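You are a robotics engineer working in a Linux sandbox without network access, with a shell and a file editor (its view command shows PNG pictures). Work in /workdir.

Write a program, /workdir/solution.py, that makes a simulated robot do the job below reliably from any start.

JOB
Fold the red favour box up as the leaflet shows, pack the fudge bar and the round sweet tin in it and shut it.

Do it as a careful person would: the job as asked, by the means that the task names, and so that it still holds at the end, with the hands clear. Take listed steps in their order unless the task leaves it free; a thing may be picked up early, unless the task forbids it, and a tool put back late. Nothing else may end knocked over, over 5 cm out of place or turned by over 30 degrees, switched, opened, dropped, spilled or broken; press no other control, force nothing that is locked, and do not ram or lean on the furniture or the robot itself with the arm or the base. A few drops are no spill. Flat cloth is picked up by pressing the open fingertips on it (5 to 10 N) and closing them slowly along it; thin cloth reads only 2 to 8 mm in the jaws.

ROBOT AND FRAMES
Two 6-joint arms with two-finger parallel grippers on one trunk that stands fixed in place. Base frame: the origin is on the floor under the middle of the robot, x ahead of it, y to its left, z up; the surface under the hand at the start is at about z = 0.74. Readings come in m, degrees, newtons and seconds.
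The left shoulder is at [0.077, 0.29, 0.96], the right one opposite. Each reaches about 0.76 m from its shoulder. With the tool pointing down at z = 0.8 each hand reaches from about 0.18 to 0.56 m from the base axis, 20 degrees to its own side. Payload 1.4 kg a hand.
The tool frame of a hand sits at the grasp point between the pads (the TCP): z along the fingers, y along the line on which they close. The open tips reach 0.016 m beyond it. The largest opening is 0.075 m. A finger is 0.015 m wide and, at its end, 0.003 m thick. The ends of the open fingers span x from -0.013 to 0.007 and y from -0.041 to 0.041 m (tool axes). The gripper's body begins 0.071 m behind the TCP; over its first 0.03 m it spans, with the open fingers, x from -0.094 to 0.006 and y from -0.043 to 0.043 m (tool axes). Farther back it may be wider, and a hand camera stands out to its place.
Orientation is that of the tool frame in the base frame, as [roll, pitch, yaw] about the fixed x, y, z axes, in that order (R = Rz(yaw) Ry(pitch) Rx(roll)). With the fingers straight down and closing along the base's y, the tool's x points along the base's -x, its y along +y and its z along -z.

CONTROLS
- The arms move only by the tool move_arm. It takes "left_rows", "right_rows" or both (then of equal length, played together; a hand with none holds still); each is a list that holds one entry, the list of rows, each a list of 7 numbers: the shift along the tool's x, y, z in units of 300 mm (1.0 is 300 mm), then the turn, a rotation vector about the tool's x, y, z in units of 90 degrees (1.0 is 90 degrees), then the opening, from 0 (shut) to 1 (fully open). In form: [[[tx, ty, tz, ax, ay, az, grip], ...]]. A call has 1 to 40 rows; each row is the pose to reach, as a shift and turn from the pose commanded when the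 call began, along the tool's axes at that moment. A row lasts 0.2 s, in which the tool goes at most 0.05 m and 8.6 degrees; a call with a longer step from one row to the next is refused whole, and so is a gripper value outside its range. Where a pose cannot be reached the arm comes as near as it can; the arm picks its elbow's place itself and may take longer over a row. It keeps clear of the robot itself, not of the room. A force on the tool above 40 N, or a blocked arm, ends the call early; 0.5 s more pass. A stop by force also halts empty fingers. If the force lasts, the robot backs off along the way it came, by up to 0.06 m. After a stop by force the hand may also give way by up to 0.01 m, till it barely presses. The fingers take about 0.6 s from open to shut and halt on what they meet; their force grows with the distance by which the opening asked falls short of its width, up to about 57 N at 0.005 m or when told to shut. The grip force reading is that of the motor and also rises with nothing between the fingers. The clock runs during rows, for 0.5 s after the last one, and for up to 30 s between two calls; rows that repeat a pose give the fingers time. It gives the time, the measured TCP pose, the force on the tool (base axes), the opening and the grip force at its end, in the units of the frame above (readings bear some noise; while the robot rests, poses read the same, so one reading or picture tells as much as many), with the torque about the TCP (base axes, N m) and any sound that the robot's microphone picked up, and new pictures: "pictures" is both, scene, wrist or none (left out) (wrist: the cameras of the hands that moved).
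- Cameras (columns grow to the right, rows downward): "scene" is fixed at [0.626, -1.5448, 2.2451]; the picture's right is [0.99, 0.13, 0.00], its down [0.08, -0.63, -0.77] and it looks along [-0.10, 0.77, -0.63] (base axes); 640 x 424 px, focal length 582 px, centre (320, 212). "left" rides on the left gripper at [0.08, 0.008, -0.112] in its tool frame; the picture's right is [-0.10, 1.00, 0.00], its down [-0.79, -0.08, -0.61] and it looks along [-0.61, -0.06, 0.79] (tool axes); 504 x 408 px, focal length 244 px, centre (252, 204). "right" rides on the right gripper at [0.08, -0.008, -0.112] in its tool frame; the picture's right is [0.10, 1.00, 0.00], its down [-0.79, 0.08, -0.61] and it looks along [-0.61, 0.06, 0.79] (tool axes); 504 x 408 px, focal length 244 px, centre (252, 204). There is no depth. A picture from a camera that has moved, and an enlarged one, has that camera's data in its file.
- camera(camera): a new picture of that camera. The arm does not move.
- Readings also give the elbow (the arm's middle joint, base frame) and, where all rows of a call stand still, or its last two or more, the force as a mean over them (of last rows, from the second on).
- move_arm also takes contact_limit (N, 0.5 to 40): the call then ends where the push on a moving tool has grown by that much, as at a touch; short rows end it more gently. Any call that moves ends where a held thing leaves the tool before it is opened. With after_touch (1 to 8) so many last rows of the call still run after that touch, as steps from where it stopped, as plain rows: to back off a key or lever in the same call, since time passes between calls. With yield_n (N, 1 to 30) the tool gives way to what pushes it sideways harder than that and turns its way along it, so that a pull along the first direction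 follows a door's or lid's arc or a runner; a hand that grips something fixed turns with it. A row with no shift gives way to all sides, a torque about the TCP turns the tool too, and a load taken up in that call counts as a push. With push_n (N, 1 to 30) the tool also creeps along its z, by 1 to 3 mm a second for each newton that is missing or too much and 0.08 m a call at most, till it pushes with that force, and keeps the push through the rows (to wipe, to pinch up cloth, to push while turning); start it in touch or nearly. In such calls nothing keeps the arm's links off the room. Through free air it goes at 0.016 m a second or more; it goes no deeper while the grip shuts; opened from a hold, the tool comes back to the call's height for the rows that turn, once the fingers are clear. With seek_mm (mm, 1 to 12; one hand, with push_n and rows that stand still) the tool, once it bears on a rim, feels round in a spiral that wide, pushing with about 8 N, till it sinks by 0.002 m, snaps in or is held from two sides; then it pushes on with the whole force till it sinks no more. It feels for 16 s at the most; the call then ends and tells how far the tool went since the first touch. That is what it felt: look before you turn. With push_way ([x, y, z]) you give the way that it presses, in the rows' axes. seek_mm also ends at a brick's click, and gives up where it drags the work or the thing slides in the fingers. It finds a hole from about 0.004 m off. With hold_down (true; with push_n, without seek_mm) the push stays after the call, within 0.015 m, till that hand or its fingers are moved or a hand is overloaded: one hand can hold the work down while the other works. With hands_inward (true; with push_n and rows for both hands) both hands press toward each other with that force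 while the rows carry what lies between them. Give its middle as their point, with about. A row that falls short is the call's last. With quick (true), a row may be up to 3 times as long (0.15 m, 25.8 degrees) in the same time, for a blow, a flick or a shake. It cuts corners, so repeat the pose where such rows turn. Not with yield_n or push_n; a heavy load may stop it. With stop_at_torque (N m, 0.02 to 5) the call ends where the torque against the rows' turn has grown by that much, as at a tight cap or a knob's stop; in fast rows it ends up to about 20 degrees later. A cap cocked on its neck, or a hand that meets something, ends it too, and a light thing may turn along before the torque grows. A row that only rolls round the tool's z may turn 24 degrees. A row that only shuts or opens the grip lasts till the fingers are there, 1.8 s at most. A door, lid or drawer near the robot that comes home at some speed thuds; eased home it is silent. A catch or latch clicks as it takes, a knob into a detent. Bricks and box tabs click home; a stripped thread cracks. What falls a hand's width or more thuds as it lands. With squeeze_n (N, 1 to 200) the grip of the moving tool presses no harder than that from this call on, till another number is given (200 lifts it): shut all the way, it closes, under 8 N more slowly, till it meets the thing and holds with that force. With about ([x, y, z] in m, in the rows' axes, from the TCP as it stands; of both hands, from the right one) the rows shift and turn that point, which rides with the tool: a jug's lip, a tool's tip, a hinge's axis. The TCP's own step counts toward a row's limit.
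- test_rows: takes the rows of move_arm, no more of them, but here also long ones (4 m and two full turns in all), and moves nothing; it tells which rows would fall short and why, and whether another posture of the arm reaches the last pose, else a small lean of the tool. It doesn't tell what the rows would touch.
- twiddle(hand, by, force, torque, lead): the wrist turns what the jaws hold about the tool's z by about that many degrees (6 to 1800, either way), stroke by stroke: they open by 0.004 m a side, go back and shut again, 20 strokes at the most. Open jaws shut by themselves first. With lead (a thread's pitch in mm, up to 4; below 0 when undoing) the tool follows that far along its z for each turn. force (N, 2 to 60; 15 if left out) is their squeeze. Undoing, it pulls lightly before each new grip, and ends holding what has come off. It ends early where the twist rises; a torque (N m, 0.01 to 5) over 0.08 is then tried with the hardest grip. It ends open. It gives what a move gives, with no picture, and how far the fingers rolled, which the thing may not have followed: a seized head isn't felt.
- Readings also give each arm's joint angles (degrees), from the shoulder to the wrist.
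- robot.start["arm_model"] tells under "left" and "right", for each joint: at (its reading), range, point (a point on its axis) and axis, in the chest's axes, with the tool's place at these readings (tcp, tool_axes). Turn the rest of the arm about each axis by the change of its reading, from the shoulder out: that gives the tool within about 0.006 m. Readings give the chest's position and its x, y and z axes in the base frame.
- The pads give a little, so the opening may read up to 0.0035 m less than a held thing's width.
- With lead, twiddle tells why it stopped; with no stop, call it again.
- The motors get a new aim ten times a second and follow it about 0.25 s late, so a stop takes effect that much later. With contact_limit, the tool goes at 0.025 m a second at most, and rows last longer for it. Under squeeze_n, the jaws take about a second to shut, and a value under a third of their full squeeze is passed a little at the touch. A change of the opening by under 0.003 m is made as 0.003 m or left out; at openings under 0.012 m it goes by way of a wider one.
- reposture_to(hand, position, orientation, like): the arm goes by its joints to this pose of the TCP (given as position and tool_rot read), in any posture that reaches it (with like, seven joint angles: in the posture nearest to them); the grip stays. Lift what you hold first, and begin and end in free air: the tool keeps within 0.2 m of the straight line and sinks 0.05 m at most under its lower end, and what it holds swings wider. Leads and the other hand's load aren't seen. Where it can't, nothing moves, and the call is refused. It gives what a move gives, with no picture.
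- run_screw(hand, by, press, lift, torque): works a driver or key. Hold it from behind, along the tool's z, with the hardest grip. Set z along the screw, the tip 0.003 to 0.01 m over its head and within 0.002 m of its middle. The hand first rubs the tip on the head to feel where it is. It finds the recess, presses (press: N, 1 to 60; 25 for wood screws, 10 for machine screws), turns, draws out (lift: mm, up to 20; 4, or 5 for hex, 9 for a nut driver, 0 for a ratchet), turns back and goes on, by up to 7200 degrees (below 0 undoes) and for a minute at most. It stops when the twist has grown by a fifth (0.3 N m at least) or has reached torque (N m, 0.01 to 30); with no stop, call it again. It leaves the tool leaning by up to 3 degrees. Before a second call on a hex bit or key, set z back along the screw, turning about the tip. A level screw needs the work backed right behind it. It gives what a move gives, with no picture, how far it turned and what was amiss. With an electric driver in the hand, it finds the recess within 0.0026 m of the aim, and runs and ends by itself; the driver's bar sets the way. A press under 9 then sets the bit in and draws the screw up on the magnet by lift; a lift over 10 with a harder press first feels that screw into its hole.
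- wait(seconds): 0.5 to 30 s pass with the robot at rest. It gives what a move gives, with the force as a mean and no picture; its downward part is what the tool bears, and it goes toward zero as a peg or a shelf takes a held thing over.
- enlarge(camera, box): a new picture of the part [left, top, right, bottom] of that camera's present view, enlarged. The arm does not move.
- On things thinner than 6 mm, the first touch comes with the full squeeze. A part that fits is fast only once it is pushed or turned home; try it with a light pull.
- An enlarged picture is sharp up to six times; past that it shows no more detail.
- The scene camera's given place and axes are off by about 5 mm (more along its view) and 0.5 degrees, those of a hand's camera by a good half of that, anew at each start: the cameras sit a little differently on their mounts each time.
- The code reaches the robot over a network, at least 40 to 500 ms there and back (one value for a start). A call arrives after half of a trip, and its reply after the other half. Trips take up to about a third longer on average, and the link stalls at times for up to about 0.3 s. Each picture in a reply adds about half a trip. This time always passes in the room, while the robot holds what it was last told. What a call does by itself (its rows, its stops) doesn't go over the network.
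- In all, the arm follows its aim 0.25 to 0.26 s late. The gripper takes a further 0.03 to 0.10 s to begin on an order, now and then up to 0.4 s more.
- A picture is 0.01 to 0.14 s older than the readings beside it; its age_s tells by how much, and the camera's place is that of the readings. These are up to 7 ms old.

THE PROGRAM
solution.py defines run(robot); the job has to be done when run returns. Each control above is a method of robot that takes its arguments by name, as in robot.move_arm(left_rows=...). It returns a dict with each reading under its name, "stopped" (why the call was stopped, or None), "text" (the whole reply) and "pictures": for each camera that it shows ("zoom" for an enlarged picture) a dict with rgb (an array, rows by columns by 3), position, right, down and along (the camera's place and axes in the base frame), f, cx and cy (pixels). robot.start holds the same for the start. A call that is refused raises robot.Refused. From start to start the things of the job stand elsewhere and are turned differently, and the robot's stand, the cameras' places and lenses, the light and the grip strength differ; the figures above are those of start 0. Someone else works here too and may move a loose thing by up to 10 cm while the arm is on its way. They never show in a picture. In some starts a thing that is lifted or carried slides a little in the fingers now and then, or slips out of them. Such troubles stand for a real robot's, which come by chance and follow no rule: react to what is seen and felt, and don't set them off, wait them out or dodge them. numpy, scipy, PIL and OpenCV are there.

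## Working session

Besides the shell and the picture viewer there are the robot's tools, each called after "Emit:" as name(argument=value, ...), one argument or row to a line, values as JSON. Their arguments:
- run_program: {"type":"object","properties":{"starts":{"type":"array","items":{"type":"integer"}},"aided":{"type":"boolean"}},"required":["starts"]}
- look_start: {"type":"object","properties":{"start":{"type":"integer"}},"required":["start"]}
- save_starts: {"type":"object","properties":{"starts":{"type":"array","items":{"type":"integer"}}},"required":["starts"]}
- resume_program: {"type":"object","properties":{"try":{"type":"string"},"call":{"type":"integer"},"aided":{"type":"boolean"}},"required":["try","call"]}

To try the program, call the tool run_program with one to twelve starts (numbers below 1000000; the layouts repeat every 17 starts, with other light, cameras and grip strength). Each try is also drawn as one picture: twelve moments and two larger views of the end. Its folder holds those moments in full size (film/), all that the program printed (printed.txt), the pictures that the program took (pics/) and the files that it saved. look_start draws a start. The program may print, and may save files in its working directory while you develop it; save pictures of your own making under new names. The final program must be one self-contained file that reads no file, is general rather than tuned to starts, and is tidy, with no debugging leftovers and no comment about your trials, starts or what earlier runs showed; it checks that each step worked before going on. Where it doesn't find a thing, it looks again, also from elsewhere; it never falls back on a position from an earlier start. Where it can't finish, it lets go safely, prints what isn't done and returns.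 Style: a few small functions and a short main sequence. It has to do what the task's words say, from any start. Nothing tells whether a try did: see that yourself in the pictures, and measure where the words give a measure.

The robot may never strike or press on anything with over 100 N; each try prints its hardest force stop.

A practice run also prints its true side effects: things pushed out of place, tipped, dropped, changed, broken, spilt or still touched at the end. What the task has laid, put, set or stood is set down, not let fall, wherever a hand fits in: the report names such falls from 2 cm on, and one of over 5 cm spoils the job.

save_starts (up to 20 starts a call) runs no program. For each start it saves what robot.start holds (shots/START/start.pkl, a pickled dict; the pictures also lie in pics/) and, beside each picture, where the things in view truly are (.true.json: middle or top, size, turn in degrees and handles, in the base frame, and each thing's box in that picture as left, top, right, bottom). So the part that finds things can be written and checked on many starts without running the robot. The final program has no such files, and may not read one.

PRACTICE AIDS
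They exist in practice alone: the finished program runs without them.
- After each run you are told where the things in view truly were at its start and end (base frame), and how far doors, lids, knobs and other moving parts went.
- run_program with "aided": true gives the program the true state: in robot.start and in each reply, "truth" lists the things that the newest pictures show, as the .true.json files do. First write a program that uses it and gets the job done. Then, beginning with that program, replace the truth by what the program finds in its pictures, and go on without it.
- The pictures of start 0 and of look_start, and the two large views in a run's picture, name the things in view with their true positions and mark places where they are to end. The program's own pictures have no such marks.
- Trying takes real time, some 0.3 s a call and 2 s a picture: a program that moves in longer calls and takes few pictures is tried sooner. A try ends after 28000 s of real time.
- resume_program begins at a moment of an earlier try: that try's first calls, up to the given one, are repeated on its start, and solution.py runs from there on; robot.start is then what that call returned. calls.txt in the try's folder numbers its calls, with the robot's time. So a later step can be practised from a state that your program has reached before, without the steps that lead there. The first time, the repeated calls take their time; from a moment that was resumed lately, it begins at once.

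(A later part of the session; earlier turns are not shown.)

View /workdir/pics/z.png

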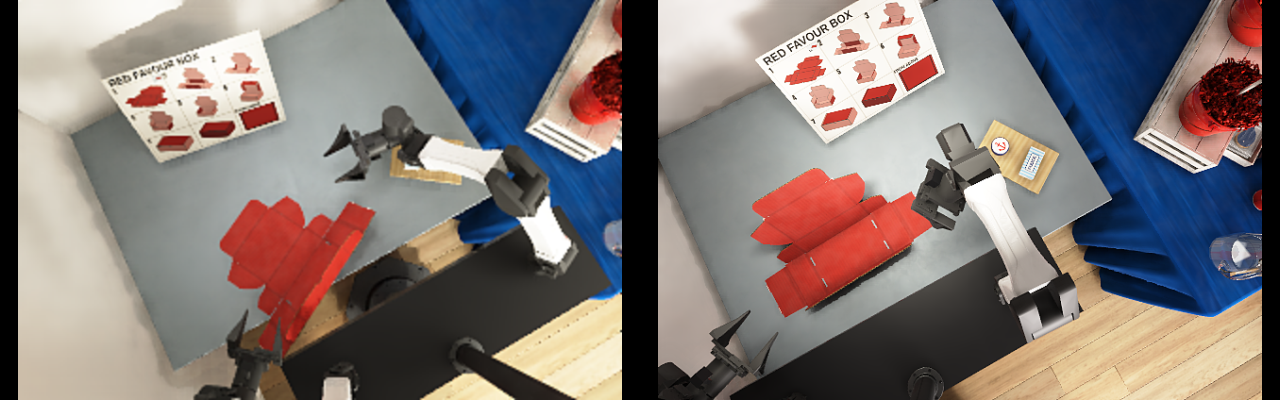

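```bash
cd /workdir/dev; ./py - <<'EOF'
from ed import *
show('d','Room')
EOF
cat pl.py; grep -n "BALL_\|^TRUNK" src/a_geom.py | cut -c1-200
```

```text
class Room:
    """A plan of the table: where it is bare, where something pale stands on it or by it, and where the loose things lie."""

    def __init__(self):
        self.votes, self.things = np.zeros((5, *PLAN.shape[:2]), np.float32), {}
        self.to_edge = self.to_tall = np.ones(PLAN.shape[:2])
        self.lean = 0 * PLAN

    def add(self, view, eye, box):
        """Count what a picture shows at each cell. The bare table is the smooth region round the flat blank."""
        rgb = log_colours(view, 1.5)
        smooth = (norm(np.gradient(rgb, axis=(0, 1)), axis=0).max(2) < 0.012) & ~view.red & np.isinf(view.cover)
        regions = ndimage.label(ndimage.binary_opening(smooth, iterations=2))[0]
        round_blank = apply(inv(eye) @ box, 1.1 * np.concatenate([points[cut] for points, _, cut in RIMS.values()]))
        counts = np.bincount(regions[view.index(view.project(round_blank))], minlength=regions.max() + 1)
        bare = (counts[regions] > 8) & (regions > 0)
        if bare.any():
            tint = rgb - np.median(rgb[bare], 0)
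            pale = (np.ptp(tint, axis=2) < 0.25) & (tint.mean(2) > -0.3)
            maps = np.ones_like(bare), ndimage.binary_dilation(bare, iterations=4), pale, view.red
            self.votes[:4] += np.nan_to_num([rectify(view, eye, image, PLAN) for image in maps])
            self.votes[4] += bright_rims(rectify(view, eye, rgb[..., 1] - rgb[..., 2], PLAN + SIZES["board"] * Z))

    def survey(self, panels):
        """Draw the plan from the pictures that have been counted. Of the tall things, the leaflet has red on it and leans back."""
        seen, bare, pale, red, rims = self.votes
        blank = np.min([beside(name, apply(inv(T), PLAN)) for name, T in panels.items()], 0) < 0.015
        bare = blank | ndimage.binary_closing(blank | (bare > 0.3 * seen), iterations=3)
        score, self.things["board"] = best_outline("board", rims / (seen + 1), PLAN + SIZES["board"] * Z)
        if score < 0.25:
            raise Failed("the board with the goods is not to be seen")
        board = self.gap_to("board", PLAN) < 0.03
        patches = ndimage.label(ndimage.binary_opening(~bare & ~board & (pale > 0.5 * seen) & (PLAN[..., 0] > 0.28)))[0]
        tall = (patches > 0) & (np.bincount(patches.ravel())[patches] * CELL**2 > 0.012)
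        self.to_edge, self.to_tall = (CELL * (ndimage.distance_transform_edt(free) - ndimage.distance_transform_edt(~free))
                                      for free in (bare | board, ~tall))
        leaflet = CELL * ndimage.distance_transform_edt(bare | board | (red <= 0.15 * seen)) < self.to_tall + 0.13
        nearest = sorted(PLAN[leaflet & tall] - panels["floor"][:3, 3], key=norm)[:150]
        self.lean = 0.48 * leaflet[..., None] * unit(sum(nearest, 0 * X))

    def gap_to(self, name, points):
        outside = abs(apply(inv(self.things[name]), points) + SIZES[name] * Z / 2) - SIZES[name] / 2
        return norm(outside.clip(0), axis=-1) + outside[..., :2].max(-1).clip(max=0) * (outside[..., 2] < 0)

    def locate(self, name, view, eye, centre, reach):
        """Find a thing within reach of this place, on the board or beside it."""
        grid, camera = level_grid(centre, reach, 0.0015), eye[:3, 3]
        sides = SIZES[name][2] * (camera - centre)[:2] / (camera[2] - TABLE)
        colours = rectify(view, eye, log_colours(view, 0.8), grid)
        colours[self.to_edge[cell_of(grid)] < -0.02] = np.nan
        for other in self.things.keys() - {name, "board"}:
            colours[self.gap_to(other, grid) < 0.005] = np.nan
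        red, green, blue = np.moveaxis(colours, 2, 0)
        white, printed = ndimage.maximum_filter(np.nan_to_num(green), 30), norm(slopes(red), axis=0)
        shade, *looks = {"board": (green - blue,), "fudge bar": (blue, printed - 2 * (blue < white - 0.5)),
                         "sweet tin": (blue, printed, red < white - 1)}[name]
        score, top = best_outline(name, bright_rims(shade), grid, sides, *looks)
        if score < LEAST_FIT[name]:
            raise Failed(f"the {name} is not to be seen")
        on_board = name != "board" and self.gap_to("board", np.r_[top[:2, 3], TABLE + 0.001]) < 0
        level = TABLE + on_board * SIZES["board"][2] + SIZES[name][2]
        top[:3, 3] += (top[:3, 3] - camera) * (level - top[2, 3]) / (top[2, 3] - camera[2])
        self.things[name] = top

    def gap(self, points, leeway=0):
        """How far these points are from the robot's trunk and, with this leeway, from what is on the table."""
        return np.min([self.to_tall[cell_of(points - self.lean[cell_of(points)] * (points[..., 2:] - TABLE))] + leeway,
                       *(self.gap_to(name, points) + leeway for name in self.things),
                       *(norm(points - points.clip(*block), axis=-1) for block in TRUNK)], 0)
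from kin import *
from ld import grid
def px(p): return np.int32(((np.array([.95,.75])-p[...,:2])/.004)[...,::-1])
ims=[]
for s in map(int,sys.argv[1].split(',')):
    r=rig_at(s);room=r.room;G=np.stack(np.meshgrid(.95-.004*np.arange(230),.75-.004*np.arange(300),[TABLE+.005],indexing='ij'),-1)[:,:,0]
    im=np.uint8(np.stack([200*(room.to_tall[cell_of(G)]<0),70*(room.to_edge[cell_of(G)]>0),255*(room.gap_to('board',G)<0)],-1)).copy();im[(G[...,0]<.165)&(abs(G[...,1])<.49)]+=50
    for z,ang,col in((None,{},(150,150,150)),(SIDE_ZONE,{'front wall':82},(255,255,0))):
        r.expect(ang)
        if z: r.expect_box(on_table(*free_place(r,*z)))
        for n,T in r.panels().items(): cv2.polylines(im,[px(apply(T,PANELS[n].outline))],1,col)
    cv2.putText(im,str(s),(270,20),0,.6,(255,255,255));ims.append(im)
grid(ims,3)
175:BALL_LINK, BALL_SIDE, BALL_CENTRE, BALL_RADIUS = hull_balls()
176:BALL_BERTH = np.where(BALL_LINK < 4, 0.024, 0.009)
177:BALL_MARGIN = np.where(BALL_SIDE, 0.2 * norm(BALL_CENTRE - TIP * Z, axis=1) - 0.001, 0.02).clip(max=0.02)
181:    links = links[..., BALL_LINK, :3, :]
182:    return (links[..., :3] @ (BALL_CENTRE + np.outer(BALL_SIDE * width / 2, Y))[..., None])[..., 0] + links[..., 3]
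```

```bash
cd /workdir/dev; cat > plr.py <<'EOF'
from kin import *
from ld import grid
import glob
def px(p): return np.int32(((np.array([.95,.85])-p[...,:2])/.004)[...,::-1])
ims=[];R=pickle.load(open('/workdir/dev/rooms.pkl','rb'))
for s in sys.argv[1].split(','):
    room=Room();room.__dict__.update(pickle.load(open(glob.glob(f'/workdir/runs/{s}/mark_sur.pkl')[0],'rb'))['room'] if '_' in s else R[int(s)])
    G=np.stack(np.meshgrid(.95-.004*np.arange(240),.85-.004*np.arange(300),[TABLE+.005],indexing='ij'),-1)[:,:,0]
    im=np.uint8(np.stack([200*(room.to_tall[cell_of(G)]<0),70*(room.to_edge[cell_of(G)]>0),255*(room.gap_to('board',G)<0)],-1)).copy();im[(G[...,0]<.165)&(abs(G[...,1])<.49)]+=50
    im[:,12::25]//=2;im[12::25]//=2
    cv2.putText(im,s[-3:],(250,20),0,.6,(255,255,255));ims.append(im)
grid(ims,4)
EOF
./py plr.py 066_start3,3,6,9,11,12,16,0; grep -n "^PLAN\|^CELL\|^TRUNK" src/*.py | cut -c1-220
```

```text
src/d_room.py:17:TRUNK = np.array([[(-0.2, -0.49, 0.79), (0.165, 0.49, 0.865)], [(-0.2, -0.38, 0.865), (0.11, 0.38, 0.94)]])
src/d_room.py:18:CELL = 0.005
src/d_room.py:19:PLAN = level_grid((0.55, 0, TABLE), 0.85, CELL)
```

View /workdir/pics/z.png

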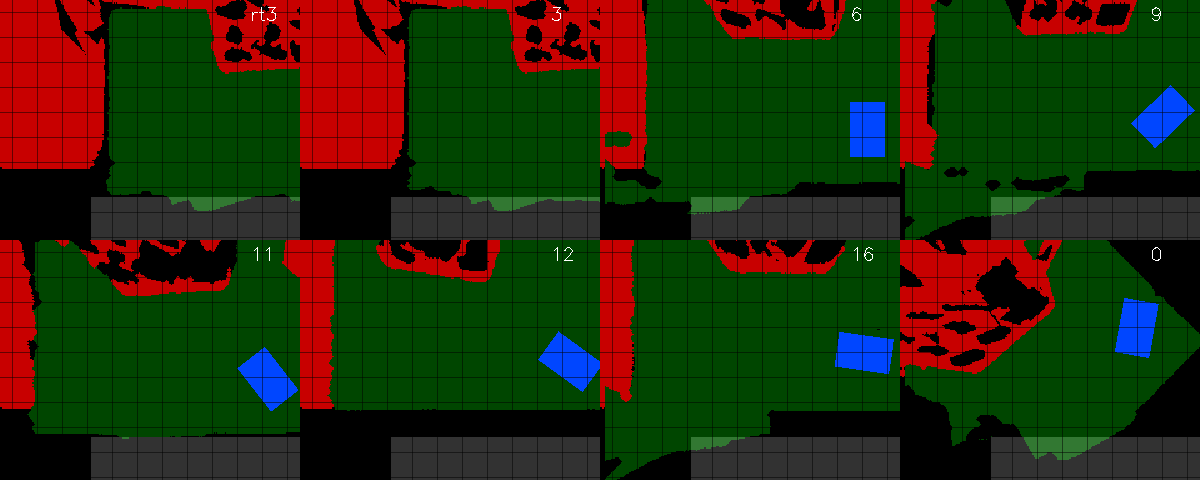

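```bash
cd /workdir/dev; cat > /tmp/e.py <<'EOF'
from ed import *
sub('d','''        self.to_edge, self.to_tall = (CELL * (ndimage.distance_transform_edt(free) - ndimage.distance_transform_edt(~free))
                                      for free in (bare | board, ~tall))
        leaflet = CELL * ndimage.distance_transform_edt(bare | board | (red <= 0.15 * seen)) < self.to_tall + 0.13
''','''        leaflet = depth_in(bare | board | (red <= 0.15 * seen)) < depth_in(~tall).clip(0) + 0.13
        wall = (tall & ~leaflet)[cell_of(np.maximum(PLAN, (0.42, -1, 0)))]
        self.to_edge, self.to_tall = depth_in(bare | board), depth_in(~tall & ~wall)
''')
sub('d','''        """Draw the plan from the pictures that have been counted. Of the tall things, the leaflet has red on it and leans back."""''',
'''        """Draw the plan. Of the tall things, the leaflet has red on it and leans back; a wall goes on beside the robot."""''')
sub('d','''class Room:''','''def depth_in(cells):
    """How far each cell of the plan lies inside these; less than zero outside them."""
    return CELL * (ndimage.distance_transform_edt(cells) - ndimage.distance_transform_edt(~cells))


class Room:''')
EOF
./py /tmp/e.py; sed -n 1,40p kin.py | cut -c1-260
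```

```text
"""kinematic dry run: ./py kin.py STARTS stages [seed]; reports tight clearances and big joint turns"""
from base import *
import time,copy
ROOMS=pickle.load(open('/workdir/dev/rooms.pkl','rb'))
def abbr(n): return ''.join(w[0] for w in n.split())
def I(v): return ' '.join(str(int(round(x))) for x in v)
def caller(skip=('approach','begin','<genexpr>','watch','_plan','_move','_travel','slip_under','grip_lightly')):
    f=sys._getframe(2)
    while f.f_code.co_name in skip: f=f.f_back
    c=f.f_locals.get('crease');return f.f_code.co_name+('_'+abbr(c) if isinstance(c,str) else '')
class Mock:
    def __init__(s,n): s.start=util.start(n%17)
LOG={};WID=[.0023];FAST=[1];TRACE=[]
def note(key,v,txt):
    if key not in LOG or v<LOG[key][0]: LOG[key]=(v,txt)
def put(arm,q,w):
    T=link_poses(arm.hand,q)[-1];r=arm.rig.readings;arm.aim=q
    r[arm.hand+'_position']=T[:3,3];r[arm.hand+'_tool_rot']=Rotation.from_matrix(T[:3,:3]).as_euler('xyz',degrees=True);r[arm.hand+'_gripper_width']=max(w,SIZES[arm.load][1] if arm.load else WID[0])
def card_gap(arm,q,w,P):
    b=hull(arm.links(q),w);return np.array([distance_to_panel(n,T,b) for n,T in P.items()])-BALL_RADIUS
def what(arm,p):
    r=arm.rig.room;p=p[None];o=arm.other
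    d=dict(arm=(cdist(p,hull(o.links(o.joints),o.width))-BALL_RADIUS-BALL_BERTH).min()-.009,table=p[0,2]-TABLE,tall=r.to_tall[cell_of(p-r.lean[cell_of(p)]*(p[...,2:]-TABLE))][0],trunk=min(norm(p-p.clip(*b)) for b in TRUNK)-.015,**{n:r.gap_to(n,p)[0] for n in r
    return ':'+min(d,key=d.get)+'@'+I(p[0]*100)
def att(rig,T): return f"{I(-10*T[:3,2]@rig.box[:3,:3])}|{I(10*T[:3,0]@rig.box[:3,:3])}"
def _move(arm,*steps,**k):
    who=caller()+'.'+arm.hand[0];rig=arm.rig;WID[0]=.0085 if 'roll_fl' in who else .0023;rig.clicks=2
    for s in steps:
        A,P0,w0,q0=arm.goal,getattr(arm,'P',None),arm.jaws,arm.aim;worst=(1,'')
        for u in (.2,.4,.6,.8,1):
            q=arm.solve(blend(A,s.pose,u));w=max(CARD,w0+u*(s.jaws-w0))
            note((who,'lim'),min((q-LOWEST).min(),(HIGHEST-q).min())/1000,'')
            h=arm.gaps(arm.links(q),w,None)[1,0]+(BALL_RADIUS<.0035);note((who,'hard'),h.min()-.002,f'L{BALL_LINK[h.argmin()]}'+(what(arm,hull(arm.links(q),w)[h.argmin()]) if h.min()<.002 else ''))
            if s.panels and P0:
                P={n:blend(P0[n].reshape(-1,4,4)[0]@pose(c),T.reshape(-1,4,4)[0]@pose(c),u)@pose(-c) for n,T in s.panels.items() for c in [PANELS[n].outline.mean(0)]}
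                g=card_gap(arm,q,w,P)+(BALL_RADIUS<.006);i,j=np.unravel_index(g.argmin(),g.shape);t=f'{abbr(list(P)[i])}/L{BALL_LINK[j]}({I(BALL_CENTRE[j]*1000)})';note((who,'card'),g.min(),t);worst=min(worst,(g.min(),t))
                g=card_gap(arm.other,arm.other.joints,arm.other.width,P)+(BALL_RADIUS<.0095);i,j=np.unravel_index(g.argmin(),g.shape);note((who,'oth'),g.min()-.003,f'{abbr(list(P)[i])}/L{BALL_LINK[j]}')
        note((who,'turn'),(50-abs(q-q0).max())/1000,'');put(arm,q,s.jaws);arm.jaws=s.jaws;arm.P=s.panels
        TRACE.append((who,f"[{worst[0]*1000:.0f} {worst[1] if worst[0]<.01 else ''}] {att(rig,s.pose)} q {I(q)}"))
_t=Arm.travel
```

```bash
cd /workdir/dev; sed -n 41,75p kin.py | cut -c1-230; cat ld.py | cut -c1-200
```

```text
def _travel(arm,s):
    if not FAST[0]: _t(arm,s)
    put(arm,arm.solve(s.pose),s.jaws);arm.jaws=s.jaws;arm.P=s.panels
_p=Arm.plan
def _plan(arm,*steps,**k):
    S=_p(arm,*steps,**k);c=np.array([arm.strain(s)[1][:,0] for s in S]);i,j=np.unravel_index(c.argmax(),c.shape);note((caller()+'.'+arm.hand[0],'cost'),(80-c.max())/1000,f"{i}{'jch'[j]}");return S
TYP={'front wall':77,'back wall':66}
def _look(rig,*a):
    for c in rig.bent:
        if rig.angle(c)>60 and c in TYP and not(c=='front wall' and any(a.has_box for a in rig.arms)) and rig.angle(c)<80: rig.tracker.state[slot(c)]=TYP[c]
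        if 'ear' in c and rig.angle(c)>80: rig.tracker.state[slot(c)]=84
        if 'wing' in c and rig.angle(c)>80: rig.tracker.state[slot(c)]=85
    for c,v in rig.known.items(): rig.tracker.state[slot(c)]=v
    rig.bent.clear();return []
Arm.move=_move;Arm.travel=_travel;Arm.plan=_plan;Arm.trim=Arm.synchronise=lambda a:0;Arm.follow=lambda a,*r,**k:0;Rig.look=_look;Rig.call=lambda *a,**k:{};Rig.sight=lambda *a:0
import base
_d=draw_nearer
def _draw(arm,name):
    _d(arm,name);T=arm.rig.room.things[name];a=unit((FOOT['right']-T[:3,3])*(1,1,0));w=(turn_of(T)[2]-bearing(a[1],a[0])+90)%180-90;arm.rig.room.things[name]=pose(.04*a)@T@spin(Z,-.6*w);note((name[:5],f'drawn{len(LOG)}'),-1,'')
base.draw_nearer=_draw
def rig_at(n,seed=0,place=None,**ang):
    rig=Rig(Mock(n));rig.expect_box(on_table(*(place if place is not None else LAY[n%17])));LOG.clear();TRACE.clear();g=np.random.default_rng(n+1000*seed)
    for h in FOOT: rig.tracker.state[ERRORS[h].start+np.arange(9,12)]=g.normal(0,2.2,3)*(seed>0)
    if place is None:
        rig.room.__dict__.update(copy.deepcopy(ROOMS[n%17]));tr=util.truth(n%17)
        for nm,tn in zip(GOODS,('fudge bar','round sweet tin')): x=tr[tn];rig.room.things[nm]=pose(np.add(x['centre'],SIZES[nm]*Z/2),x['yaw']*Z)
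    for c in CREASES:
        if abbr(c) in ang:
            rig.expect({c:ang[abbr(c)]})
            if ang[abbr(c)]==90:rig.known[c]=90
    rig.bent.clear()
    for a in rig.arms: put(a,joints_for(a.hand,hand_at((.3,rig.box[1,3]-.04-.3*a.side,.98),-Z,X)),JAWS)
    return rig
def report():
    off=dict(lim=0,hard=2,card=0,oth=3);o=[]
from base import *
import zlib,json,copy
from PIL import Image
_P={}
def pics(d):
    if d not in _P:
        _P[d]={}
        for f in glob.glob(d+'/pics/*.png'):
            a=np.array(Image.open(f).convert('RGB'));_P[d][zlib.crc32(np.ascontiguousarray(a[::7,::7]).tobytes())]=f
    return _P[d]
def load(f,after=True):
    st=pickle.load(open(f,'rb'));P=pics(os.path.dirname(f));t=Tracker.__new__(Tracker);t.__dict__.update(st['tracker'])
    if after: t.state=st['after']
    V=[View(c,dict(p,rgb=np.array(Image.open(P[p['rgb']]).convert('RGB'))),a) for c,p,a in st['views']]
    for v in V: t.hide_robot(v)
    return st,t,V
def looks(run): return sorted(glob.glob(f'/workdir/runs/{run}/look*.pkl'))
def grid(ims,cols,name='z',scale=1):
    h=max(i.shape[0] for i in ims);w=max(i.shape[1] for i in ims);o=np.zeros((h*-(-len(ims)//cols),w*cols,3),np.uint8)
    for k,i in enumerate(ims): o[k//cols*h:k//cols*h+i.shape[0],k%cols*w:k%cols*w+i.shape[1]]=np.nan_to_num(i)
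    Image.fromarray(cv2.resize(o,None,fx=scale,fy=scale,interpolation=cv2.INTER_AREA)).save(f'/workdir/pics/{name}.png')
def replay(f,rig=None,**k):
    """run Rig.look on a saved look; with rig given, keep its tracker"""
    st,t,V=load(f,False);r=Rig.__new__(Rig);r.__dict__.update(dict(trusted={'left','right'}),**st['rig']);r.readings=st['readings'];r.tracker=rig.tracker if rig else t
    if rig: r.trusted=rig.trusted
    if k.pop('first',0): r.trusted=set()
    r.left,r.right=r.arms=Arm.__new__(Arm),Arm.__new__(Arm)
    for a,d in zip(r.arms,st['arms']): a.__dict__.update(d);a.rig=r
    for v in V: r.tracker.hide_robot(v)
    r.view=lambda c,s=0:[v for v in V if v.camera==c][0];r.st=st;r.V=V;r.good=r.look(**k);return r
```

```bash
cd /workdir/dev; cat > way.py <<'EOF'
"""real motion code on a kinematic robot: clearance along the commanded rows"""
from base import *
import glob,copy
def I(v): return ' '.join(str(int(round(x))) for x in v)
def abbr(n): return ''.join(w[0] for w in n.split())
def rig_of(f):
    st=pickle.load(open(glob.glob('/workdir/runs/'+f)[0],'rb'));rig=Rig.__new__(Rig);rig.__dict__.update(st['rig']);rig.readings=st['readings'];rig.st=st
    rig.tracker=Tracker.__new__(Tracker);rig.tracker.__dict__.update(st['tracker']);rig.room=Room();rig.room.__dict__.update(st.get('room') or pickle.load(open(glob.glob('/workdir/runs/'+f.split('/')[0]+'/mark_sur.pkl')[0],'rb'))['room'])
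    if 'after' in st: rig.tracker.state=st['after'];rig.bent=set()
    rig.left,rig.right=rig.arms=Arm.__new__(Arm),Arm.__new__(Arm)
    for a,d in zip(rig.arms,st['arms']): a.__dict__.update(d);a.rig=rig
    return rig
ROWS=[]
def _follow(arm,rows,**k):
    for q,p,w in rows:
        T=link_poses(arm.hand,q)[-1];r=arm.rig.readings
        for u in (.5,1):
            qq=arm.aim+u*(q-arm.aim);b=hull(arm.links(qq),w);P=arm.rig.panels();g=np.array([distance_to_panel(n,P[n],b) for n in P])-BALL_RADIUS;i,j=np.unravel_index(g.argmin(),g.shape)
            ROWS.append((g.min(),abbr(list(P)[i]),j,apply(inv(arm.rig.box)@arm.links(qq)[-1],TIP*Z),qq))
        arm.aim=q;r[arm.hand+'_position']=T[:3,3];r[arm.hand+'_tool_rot']=Rotation.from_matrix(T[:3,:3]).as_euler('xyz',degrees=True);r[arm.hand+'_gripper_width']=w
Arm.follow=_follow
EOF
cat > /tmp/t.py <<'EOF'
from way import *
for s in (12,14,8):
  for k in range(3):
    rig=rig_of(f'066_start{s}/mark_back.pkl');ROWS.clear();L=rig.left
    if not k: print(s,'q',I(L.aim),'hand',I(-10*L.tool[:3,2]@rig.box[:3,:3]),'|',I(10*L.tool[:3,0]@rig.box[:3,:3]),'R tip',I(apply(inv(rig.box)@rig.right.tool,TIP*Z)*1000))
    stand_by(L);print(len(ROWS)//2,' '.join(f'{r[0]*1000:.0f}{r[1]}' for r in ROWS[1:24:2]),'end q',I(L.aim))
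EOF
./py /tmp/t.py
```

```text
12 q 27 42 137 -8 56 1 hand -8 -4 5 | 4 -9 -2 R tip 118 169 177
23 -3f 13f 20lfe 28lfe 31lfe 31lfe 43fw 55lfe 65lfe 77lfe 86fw 91fw end q 61 4 128 71 54 -66
23 -3f 13f 20lfe 28lfe 33lfe 33lfe 44fw 58lfe 68lfe 80lfe 86fw 91fw end q 61 4 128 71 54 -66
23 -3f 12f 21lfe 29lfe 31lfe 31lfe 44fw 57lfe 67lfe 79lfe 87fw 92fw end q 61 4 128 71 54 -66
14 q 24 43 138 -13 60 -5 hand -8 -5 4 | 4 -9 -2 R tip 114 169 177
23 -2f 11lfe 18lfe 27lfe 32lfe 32lfe 36lfe 43lfe 53lfe 65lfe 78fw 88fw end q 30 -13 115 68 34 67
23 -2f 11lfe 19lfe 28lfe 32lfe 32lfe 37lfe 44lfe 54lfe 66lfe 78fw 88fw end q 30 -13 115 68 34 67
23 -2f 9lfe 16lfe 26lfe 32lfe 32lfe 36lfe 42lfe 51lfe 63lfe 75fw 85fw end q 30 -13 115 68 34 67
8 q 24 48 121 20 58 7 hand -8 -3 5 | 4 -9 0 R tip 121 169 177
23 -4f 10f 26f 37lfe 37lfe 47lfe 56lfe 66fw 75fw 85fw 91fw 95fw end q 30 -17 118 68 33 85
23 3f 18f 32lfe 38fw 38fw 45fw 54fw 62fw 72fw 82fw 92fw 98fw end q 30 -17 118 68 33 85
24 -4f 10f 25liw 35lfe 35lfe 44lfe 52lfe 61fw 69fw 78fw 88fw 96fw end q 30 -17 118 68 33 85
```

```bash
cd /workdir/runs; for d in 065_start12 065_start8 066_start12 066_start14 066_start8; do echo $d; grep -E "pin l |back_wall l" $d/log.txt | grep -v plan | tail -2 | cut -c1-80; done; cd ../dev; ./py - <<'EOF'
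from ld import *
ims=[]
for f in ('066_start12/look0166.pkl','066_start14/look0199.pkl'):
    st,t,V=load('/workdir/runs/'+f)
    P=pics('/workdir/runs/'+f.split('/')[0])
    for c,p,a in st['views']: 
        im=np.array(Image.open(P[p['rgb']]).convert('RGB'));ims.append(cv2.resize(im,(504,408),interpolation=cv2.INTER_AREA))
grid(ims,3,scale=.9)
EOF
```

```text
065_start12
. 151 pin l -90 -8 -1 e 0 -5 -3 F -2 -1 23 w0.0/37  
. 159 back_wall l -88 -8 3 e 2 1 4 F 0 1 3 w0.0/36  
065_start8
. 200 pin l -93 -7 -3 e -3 -4 -4 F -2 1 20 w0.0/44  
. 208 back_wall l -92 -6 1 e 1 1 4 F -1 0 4 w0.0/44  
066_start12
. 155 pin l -92 -5 -1 e -2 -2 -3 F -6 -3 24 w0.0/37  
. 163 back_wall l -91 -4 2 e 1 1 3 F -2 -1 6 w0.0/38  
066_start14
. 188 pin l -90 -4 -1 e 0 -1 -2 F -8 -6 25 w0.0/37  
. 196 back_wall l -86 -2 2 e 3 2 3 F 1 1 4 w0.0/37 [360 168 -88] bw:60 
066_start8
. 183 pin l -92 -6 -3 e -2 -3 -4 F -2 0 22 w0.0/43  
. 191 back_wall l -90 -5 1 e 2 1 4 F -1 0 5 w0.0/44  
```

View /workdir/pics/z.png

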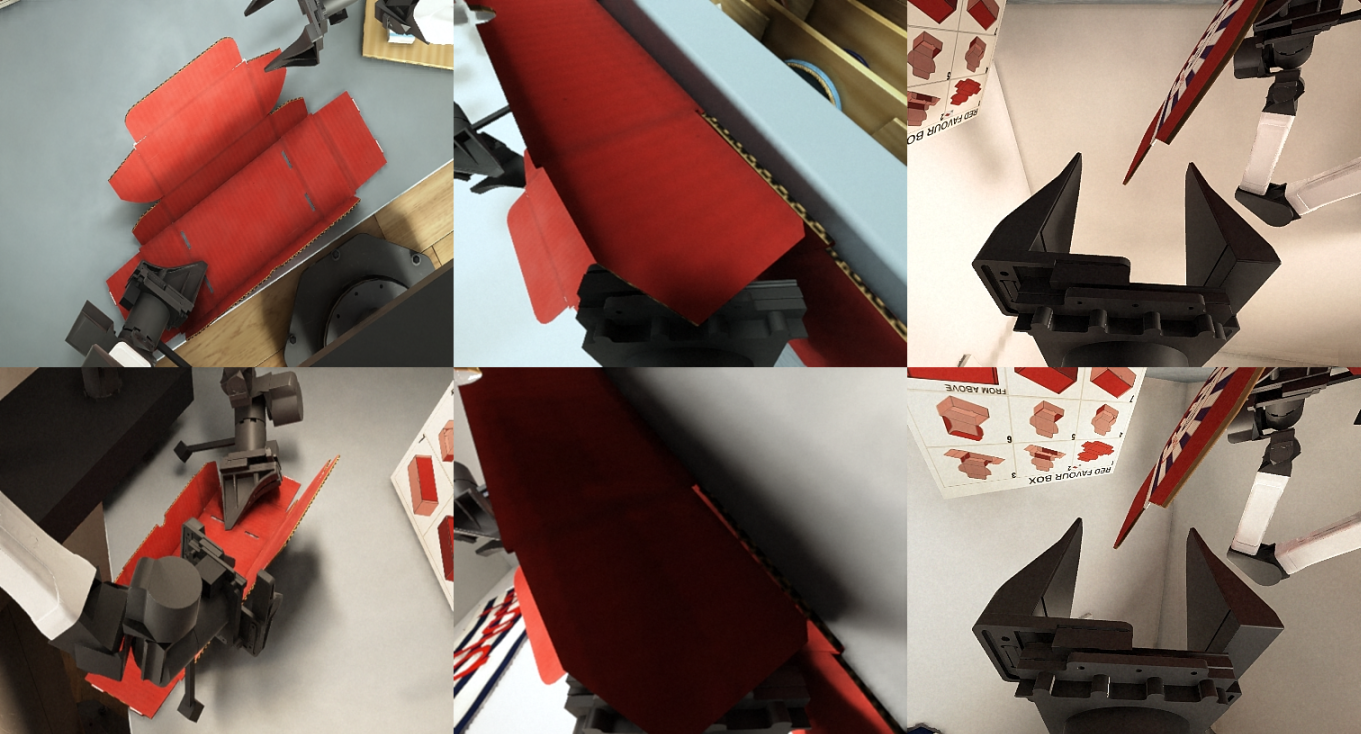

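```bash
cd /workdir/dev; ./py - <<'EOF'
from ed import *
show('a','hull_balls')
from ld import *
ims=[]
for f,box in (('066_start12/look0166.pkl',(0.05,.62,.55,1)),('066_start14/look0199.pkl',(.3,0,.8,.5))):
    st,t,V=load('/workdir/runs/'+f)
    P=pics('/workdir/runs/'+f.split('/')[0]);c,p,a=st['views'][0];im=np.array(Image.open(P[p['rgb']]).convert('RGB'));v=V[0];k=2;im=cv2.resize(im,None,fx=k,fy=k)
    im=np.uint8(255*(im/255)**.6);E=inv(t.camera(v,t.state));b=apply(E,hull(t.links('left',a['left'][0]),a['left'][1]))
    for q,r,z,l in zip(v.project(b),BALL_RADIUS,b[:,2],BALL_LINK):
        if r>.008 and l==6: cv2.circle(im,tuple(np.int32(q*k)),int(k*r*p['f']/z),(0,255,0),1)
    h,w=im.shape[:2];ims.append(cv2.resize(im[int(box[1]*h):int(box[3]*h),int(box[0]*w):int(box[2]*w)],None,fx=600/(w*.5),fy=600/(w*.5),interpolation=cv2.INTER_AREA))
grid(ims,2)
EOF
```

```text
def hull_balls():
    """Balls that cover an arm: the link of each, how it moves with the jaws, its centre and its radius."""
    rods = [(1, 0, (0, 0, 150, 42), (0, 0, 264, 42)), (2, 0, (-60, 0, 40, 38), (-60, 0, 245, 38)),
            (3, 0, (-45, 0, 10, 34), (-60, 0, 74, 34)), (4, 0, (0, 0, -10, 33), (0, 0, 55, 33)),
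            (6, 0, (0, 0, -112, 13), (60, 0, -112, 13)), (6, 0, (85, -4, -120, 26), (85, 4, -120, 26))]
    rods += [(6, 0, (x, -29, -86, 16), (x, 29, -86, 16)) for x in (-8, -44, -80)]
    finger = [((3.5, 1, 9, 2.3), (3, 3, -10, 3.3)), ((-7, 1, 10, 2.3), (-25, 3, -10, 3.3)),
              ((2, 4, -16, 4), (-3, 10, -45, 9)), ((-30, 4, -16, 4), (-55, 10, -47, 9)),
              ((-9, 3, -10, 3.3), (-28, 10, -45, 9)), ((-4, 10, -60, 10), (-85, 10, -60, 10))]
    rods += [(6, side, *np.multiply(ends, (1, side, 1, 1))) for side in (1, -1) for ends in finger]
    balls = np.array([(link, side, *ball / 1000) for link, side, a, b in rods
                      for ball in np.linspace(a, b, 2 + int(1.1 * norm(np.subtract(a, b)) / (a[3] + b[3])))])
    return balls[:, 0].astype(int), balls[:, 1], balls[:, 2:5], balls[:, 5]
```

View /workdir/pics/z.png

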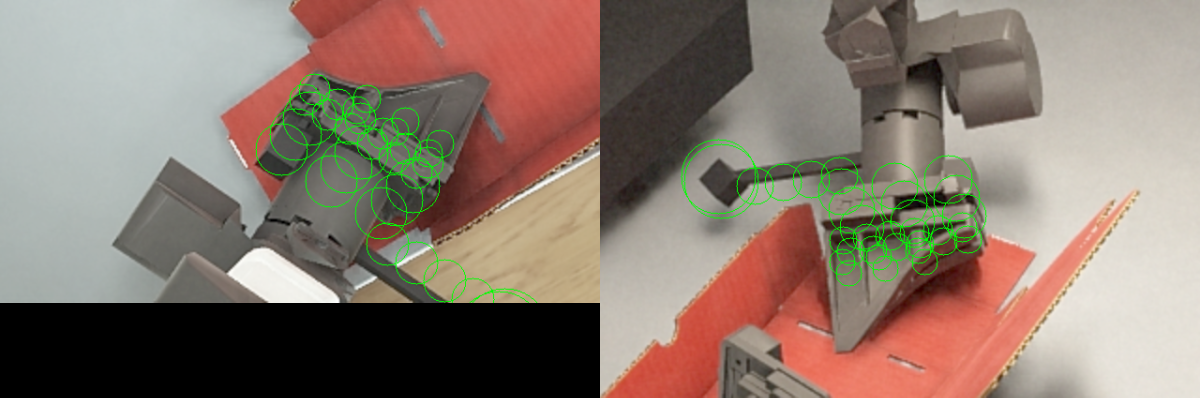

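```bash
cd /workdir/runs; for d in 065_start12 065_start3 066_start12 066_start14 066_start8 066_start3; do echo -n "$d: "; grep -E "het_front|p_lightly l|look ratchet" $d/log.txt | sed -E 's/.*look ratchet_front.*fw:([-0-9]+\/[-0-9]+).*/=> \1 |/; s/.* e [-0-9]+ [-0-9]+ ([-0-9]+) F [-0-9]+ [-0-9]+ ([-0-9]+) w([0-9]+).*/\2N,w\3/' | tr '\n' ' ' | sed -E 's/ -?[0-4]N,w75//g'; echo; done
```

```text
065_start12: + 66 look ratchet_front 0.95  d 0 0 0 21N,w74 16N,w68 18N,w68 20N,w66 9N,w48 => 5/5 | + 81 look ratchet_front 0.95  d 0 1 0 21N,w74 17N,w68 16N,w68 22N,w67 13N,w57 -1N,w74 => 23/25 | + 96 look ratchet_front 0.93  d 0 0 0 1N,w74 20N,w74 18N,w61 15N,w61 23N,w57 16N,w51 => 35/37 | 
065_start3: + 58 look ratchet_front 0.95  d 0 -1 0 2N,w74 18N,w74 13N,w70 13N,w70 21N,w69 13N,w47 -1N,w74 => 12/13 | + 73 look ratchet_front 0.95  d -1 -1 0 1N,w74 19N,w74 17N,w68 16N,w68 20N,w68 16N,w59 0N,w74 => 25/27 | + 88 look ratchet_front 0.93  d 0 0 0 0N,w74 15N,w74 15N,w60 13N,w59 19N,w56 18N,w51 0N,w74 => 37/39 | 
066_start12: 1N,w75 21N,w74 17N,w68 17N,w68 22N,w67 10N,w48 => 6/6 | 23N,w74 18N,w67 18N,w67 23N,w66 15N,w60 => 22/23 | 21N,w74 20N,w65 20N,w57 19N,w57 22N,w50 16N,w48 => 41/43 | 
066_start14: 0N,w75 25N,w74 20N,w69 20N,w69 24N,w69 13N,w51 => 12/14 | 26N,w74 5N,w68 28N,w74 6N,w67 25N,w74 8N,w67 29N,w74 27N,w70 5N,w66 6N,w66 10N,w61 18N,w57 -1N,w74 => 24/28 | 1N,w74 12N,w74 7N,w57 5N,w52 6N,w52 14N,w51 30N,w49 -1N,w74 => 40/43 | 
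066_start8: 1N,w74 16N,w74 13N,w69 13N,w69 18N,w65 17N,w60 => 17/20 | 18N,w74 10N,w65 10N,w65 20N,w58 17N,w56 => 32/33 | 
066_start3: 1N,w74 17N,w74 16N,w70 15N,w70 22N,w69 15N,w55 -1N,w74 => 15/17 | 0N,w74 18N,w74 17N,w65 17N,w65 20N,w65 18N,w58 0N,w74 => 28/29 | 
```

```bash
cd /workdir/dev; cat > /tmp/e.py <<'EOF'
from ed import *
sub('c','''    @property
    def joints(self):''','''    @property
    def bearing(self):
        """The force with which the tool bears down."""
        return self.rig.readings[self.hand + "_ft_force"][2]

    @property
    def joints(self):''')
sub('c','def bearing(self)','def pressure(self)')
sub('g','''    arm.grip_lightly(pinch(0.068, 0.049, 18), 7)
    arm.move(*[pinch(0.068, 0.049, 24)] * 3, squeeze_n=16)
    arm.move(*(pinch(arm.width, 0.049, 24, roll=roll) for roll in (-1, 1, 6, 25, 47)))
''','''    down = np.clip(36 - arm.pressure, 6, 22)
    arm.move(pinch(JAWS, JAWS, down))
    arm.grip_lightly(pinch(0.068, 0.049, down), 7)
    arm.move(*[pinch(0.068, 0.049, down + 6)] * 3, squeeze_n=16)
    arm.move(*(pinch(arm.width, 0.049, down + 6, roll=roll) for roll in (-1, 1, 6, 25, 47)))
''')
sub('g','pinch(JAWS, JAWS, 8, roll=47)','pinch(JAWS, JAWS, down - 10, roll=47)')
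sub('g','pinch(JAWS, JAWS, roll=47)','pinch(JAWS, JAWS, down - 18, roll=47)')
fn('f','''def take_hold(arm):
    """Grip the front wall at this hand's end."""
    rig = arm.rig
    rig.look()
    y, slant = (-104, 52) if rig.locked and arm is rig.left else (-98, 62)
    grip = clamping(rig, "front wall", (55 * arm.side, y), {"front wall": max(rig.angle("front wall"), 72)}, 0.046)
    cameras = bearing(*(grip.pose[:, :3, 0] @ grip.panels["front wall"][:3, :2] * (arm.side, 1)).T)
    grip = grip._replace(pose=grip.pose[abs(cameras - slant) < 5])
    above, grip = approach(arm, grip._replace(pose=grip.pose @ pose(-0.06 * Z)), grip)
    arm.move(above, grip, Step(grip.pose))
    settle(arm)


def hold(arm, angle=82):
    """Have this hand alone hold the box by its front wall, and that wall, if still free, at this angle."""
    if not arm.has_box:
        let_go(arm.other)
        stand_by(arm.other)
        take_hold(arm)
    bend_front(arm, (arm.rig.known.get("front wall", angle), 12))
''','hold')
sub('g','''    rig.left.move(Step(rig.left.tool))
    rig.look()
    require(rig, "back wall", 48)''','''    rig.left.move(Step(rig.left.tool))
    take_hold(rig.right)
    stand_by(rig.left)
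    require(rig, "back wall", 48)''')
sub('g','product((-78, -90), (-3, 12))','product((-76, -99), (-3, 12))')
import pickle,numpy as np
from base import *
R=pickle.load(open('rooms.pkl','rb'))
for k in range(17):
    r=R[k];tall=r['to_tall']<0;wall=(tall&(abs(r['lean']).sum(-1)==0))[cell_of(np.maximum(PLAN,(0.42,-1,0)))]
    new=wall&~tall&(PLAN[...,0]>.1);print(k,round(PLAN[new][:,1][PLAN[new][:,1]>0].min(initial=9),2),round(PLAN[new][:,1][PLAN[new][:,1]<0].max(initial=-9),2),end='; ')
    r['to_tall']=np.float16(depth_in(~tall&~wall).clip(-.1,.2))
pickle.dump(R,open('rooms.pkl','wb'))
EOF
cp rooms.pkl /tmp/rooms0.pkl; ./py /tmp/e.py; cat > /tmp/t.py <<'EOF'
from kin import *
print()
for s in range(17):
    r=rig_at(s);o=''
    for n in GOODS:
        T=r.room.things[n];a=(T[:3,3]-FOOT['right'])*(1,1,0);o+=f' {norm(a):.2f}'
        if n[0]=='f': o+=f"/{(turn_of(T)[2]-bearing(a[1],a[0])+90)%180-90:.0f}"
        best=[]
        for lim in (45,75):
            g=tips_at((0.005-SIZES[n][2])*Z,closing_along(Y)[closing_along(Y)[:,2,2]<-cos(lim)]);P=(T@spin(Z,range(0,180,180 if n[0]=='f' else 10)))[:,None]@g
            best.append(sum(r.right.strain(x)[1].sum(0) for x in lowering(P,.03,JAWS)).min())
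        o+=f'({I(np.minimum(best,999))})'
    print(s,o,end=';  ' if s%3<2 else '\n')
EOF
./py /tmp/t.py
```

```text
0 9.0 -9.0; 1 0.84 -9.0; 2 9.0 -9.0; 3 0.44 -9.0; 4 0.74 -9.0; 5 9.0 -9.0; 6 0.67 -9.0; 7 9.0 -9.0; 8 9.0 -0.84; 9 0.71 -9.0; 10 9.0 -9.0; 11 0.72 -9.0; 12 0.73 -9.0; 13 0.84 -9.0; 14 9.0 -9.0; 15 9.0 -9.0; 16 0.73 -9.0; 
0  0.53/63(0 0) 0.63(0 0);  1  0.72/19(999 999) 0.70(999 43);  2  0.66/-73(999 999) 0.56(0 0)
3  0.36/-11(0 0) 0.40(0 0);  4  0.59/50(0 0) 0.67(110 13);  5  0.46/-25(0 0) 0.42(0 0)
6  0.33/81(0 0) 0.44(0 0);  7  0.60/19(0 0) 0.59(0 0);  8  0.51/32(0 0) 0.57(0 0)
9  0.41/30(0 0) 0.47(0 0);  10  0.59/3(0 0) 0.60(0 0);  11  0.39/-64(0 0) 0.30(0 0)
12  0.45/-46(0 0) 0.37(0 0);  13  0.57/-51(0 0) 0.66(21 13);  14  0.63/7(0 0) 0.65(0 0)
15  0.63/-11(0 0) 0.61(0 0);  16  0.44/-11(0 0) 0.48(0 0);  
```

```bash
cd /workdir/dev; cat > /tmp/e.py <<'EOF'
from ed import *
fn('h','''def places_in_box(rig, name):
    """Poses that a thing may have in the box: beside the other thing or, if that lies in the way, on it."""
    other, = set(GOODS) - {name}
    place = rig.box @ pose((-0.036 * np.sign((inv(rig.box) @ rig.room.things[other])[0, 3]), 0.002, CARD / 2))
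    height = SIZES[name][2] + SIZES[other][2] * (rig.room.gap_to(other, place[:3, 3]) < 0.027)
    return place @ pose(height * Z) @ spin(Z, (78, 90, 102, 258, 270, 282) if name == "fudge bar" else range(0, 360, 30))


def places_at_hand(arm):
    """Poses for the load on the nearest bare spot of the table that is in easy reach."""
    room, spots = arm.rig.room, level_grid(FOOT[arm.hand] * (1, 1, 0) + (0.35, 0, TABLE), 0.35, 0.01).reshape(-1, 3)
    free = np.min([room.gap(spots), room.to_edge[cell_of(spots)], beside("floor", apply(inv(arm.rig.box), spots)) - 0.03,
                   0.66 - norm((spots - FOOT[arm.hand])[:, :2], axis=1), spots[:, 0] - 0.2], 0)
    spot = spots[(norm(spots - arm.tool[:3, 3], axis=1) - 10 * free.clip(max=0.08)).argmin()]
    return pose(spot + SIZES[arm.load] * Z) @ spin(Z, range(0, 360, 15))
''','places_in_box')
rm('h','draw_nearer')
fn('h','''def plan_grip(arm, name):
    """Steps to hover over a thing and to get round it: in a grip that also does in the box, or else in any."""
    rig, (length, width, height) = arm.rig, SIZES[name]
    grips = tips_at((0.005 - height) * Z, closing_along(Y)[closing_along(Y)[:, 2, 2] < -cos(50)])
    puts = lowering(places_in_box(rig, name)[:, None] @ grips, 0.085, width + 0.014)
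    costs = sum(arm.strain(step)[1].sum(0) for step in puts).reshape(-1, len(grips)).min(0)
    picks = rig.room.things[name] @ spin(Z, range(0, 180, 180 if length > width else 10))
    ends = pose(np.outer((-0.45, 0, 0.45), (length - width) * X))[:, None]
    choices = [grips[costs < costs.min() + 10], *((ends @ spin(Z, (-skew, skew))).reshape(-1, 1, 4, 4) @ grips for skew in (1, 15, 30))]
    for choice in choices:
        with suppress(Failed):
            arm.makeshift = choice is not choices[0]
            return arm.plan(*lowering(picks[:, None] @ choice.reshape(-1, 4, 4), 0.055, JAWS), limit=110)
    raise Failed(f"the {name} cannot be gripped where it lies")
''')
fn('h','''def pack(arm):
    """Put the nearer of the goods that are still outside into the box; one that lies awkwardly is first brought to hand."""
    rig = arm.rig
    name = arm.load or min(rig.unpacked, key=lambda good: norm(rig.room.things[good][:3, 3] - FOOT[arm.hand]))
    for hand in rig.arms:
        let_go(hand)
    stand_by(arm.other)
    rig.look()
    for _ in range(4):
        if not arm.load:
            locate(rig, name)
            if in_box(rig, name):
                return rig.unpacked.remove(name)
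            pick_up(arm, name)
        set_down(arm, places_at_hand(arm) if arm.makeshift else places_in_box(rig, name))
    raise Failed(f"the {name} is not in the box")
''')
sub('c','''        self.jaws, self.has_box, self.load, self.grasp = self.width, False, None, None
''','''        self.jaws, self.has_box = self.width, False
        self.load, self.grasp, self.makeshift = None, None, False
''')
sub('h','''    arm.load, arm.grasp = name, inv(pose(rig.room.things[name][:3, 3], bearing(-grip[0, 1], grip[1, 1]) * Z)) @ grip
''','''    arm.load, arm.grasp = name, inv(pose(rig.room.things[name][:3, 3], bearing(-grip[0, 1], grip[1, 1]) * Z)) @ grip
    arm.grasp[1, 3] = 0
''')
EOF
./py /tmp/e.py; sed -i '/^_d=draw_nearer/,/^base.draw_nearer=_draw/d' kin.py; cat >> /tmp/ins.py <<'EOF'
EOF
python3 - <<'EOF'
s=open('/workdir/dev/kin.py').read()
s=s.replace("import base\n","import base\n_d=places_at_hand\ndef _draw(arm):\n    P=_d(arm);note((arm.load[:5],f'fetched{I(P[0,:2,3]*100)}'),-1,'');return P\nbase.places_at_hand=_draw\n",1)
open('/workdir/dev/kin.py','w').write(s)
EOF
tail -22 kin.py | cut -c1-250
```

```text
    L,R=rig.arms
    return dict(front=(fold_front_wall,rig),back=(fold_back_wall,rig),ears=(fold_all_ears,rig),sr=(fold_side,R),sl=(fold_side,L),wl=(fold_wing,L),wr=(fold_wing,R),tuck=(fold_tuck,rig),toD=(carry,R,SHUT_ZONE),p1=(pack,R),p2=(pack,R),shut=(shut_lid,rig
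def job(a):
    n,show,seed=a;rig=rig_at(n,seed);o='';t0=time.time();S=stages(rig)
    for name,st in S.items():
        try: st[0](*st[1:]);e=''
        except Failed as x: e=f' FAILED {x}'
        r=report()
        if name in show or show==['all'] or e: o+=f"{n} {name} ({I(rig.tracker.state[SLIDE]*(100,100,1))}) {r}{e}\n"*bool(r or e)
        if e or name==show[-1]: break
    return o
def squash(outs):
    D={}
    for l in ''.join(outs).splitlines():
        m=re.match(r'(\d+) (\w+) \(.*?\) (.*)',l)
        for it in m[3].split('; '):
            v=re.search(r' (-?\d+)',it);D.setdefault(m[2]+' '+re.sub(r' -?\d+|@.*|\(.*\)','',it),[]).append(m[1]+(':'+v[1] if v else ''))
    return ''.join(f"{k}: {' '.join(v)}\n" for k,v in D.items())
if __name__=='__main__':
    import multiprocessing as mp
    t0=time.time();FAST[0]='slow' not in sys.argv
    with mp.Pool(2) as P: print(squash(P.map(job,[(int(n),sys.argv[2].split(','),int((sys.argv[3:]+[0])[0])) for n in (range(17) if sys.argv[1]=='all' else sys.argv[1].split(','))],1)),f'{time.time()-t0:.0f}s')
```

```bash
cd /workdir/dev; ./py kin.py 1,2,3,4,12,14 all 2>&1 | tail -40 | cut -c1-120
```

```text
back lift_floor.r lim: 1:-6
back fold_back_wall.r oth llw/L6: 1:1 2:1 4:2 12:1 14:1
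p1  FAILED the sweet tin cannot be gripped where it lies: 1
p2  FAILED the fudge bar cannot be gripped where it lies: 2
front scoop_front.l hard L6:trunk: 3:1
front bend_front.l lim: 3:-10
back fold_back_wall.r oth lfe/L6: 3:1
back take_hold.r oth lfe/L6: 3:1
sl roll_flap.l costh: 3:85
 134s
```

```bash
cd /workdir/dev; cat > /tmp/t.py <<'EOF'
from kin import *
for s,n in ((1,'sweet tin'),(1,'fudge bar'),(2,'fudge bar')):
    r=rig_at(s);T=r.room.things[n];l,w,h=SIZES[n];print(s,n)
    A=closing_along(Y);A=A[A[:,2,2]<-cos(54)]
    for skew in (1,15,30,38):
      o=''
      for depth in (.005,.009):
        g=tips_at((depth-h)*Z,A);ends=pose(np.outer((-0.5,0,0.5),(l-w)*X))[:,None]
        P=((T@spin(Z,range(0,180,180 if l>w else 10)))[:,None]@((ends@spin(Z,(-skew,skew))).reshape(-1,1,4,4)@g).reshape(-1,4,4)).reshape(-1,4,4)
        C=np.array([r.right.strain(x)[1] for x in lowering(P,.04,JAWS)]);i=C.sum((0,1)).argmin()
        o+=f" | {I(C[:,:,i].ravel())} tilt {np.degrees(np.arccos(-P[i,2,2])):.0f} q {I(joints_for('right',P[i]))}" if C[:,:,i].sum()<9999 else ' | no'
      print(skew,o)
      if l==w: break
print(LOWEST,HIGHEST)
EOF
./py /tmp/t.py
```

```text
1 sweet tin
1  | 13 0 0 10 0 21 tilt 51 q 33 82 31 16 2 2 | 14 0 0 10 0 4 tilt 51 q 33 82 32 16 2 2
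1 fudge bar
1  | 5 0 0 4 0 194 tilt 53 q 20 81 36 12 -17 -13 | 5 0 0 4 0 78 tilt 53 q 20 81 36 12 -17 -13
15  | 23 0 0 17 0 7 tilt 49 q 23 83 29 19 -4 -3 | 25 0 0 17 0 1 tilt 49 q 23 83 29 19 -4 -3
30  | 58 0 0 37 0 7 tilt 49 q 26 86 24 22 10 8 | 1 0 0 1 0 78 tilt 53 q 26 78 42 8 10 8
38  | 5 0 0 5 0 194 tilt 53 q 28 82 35 12 18 14 | 6 0 0 5 0 78 tilt 53 q 28 81 35 13 18 14
2 fudge bar
1  | no | no
15  | no | no
30  | no | no
38  | 0 0 0 0 2 25 tilt 51 q 39 75 44 19 32 31 | 0 0 0 0 0 5 tilt 51 q 39 75 44 20 32 31
[-140  -85   20  -87  -87 -117] [140 115 173  87  87 117]
```

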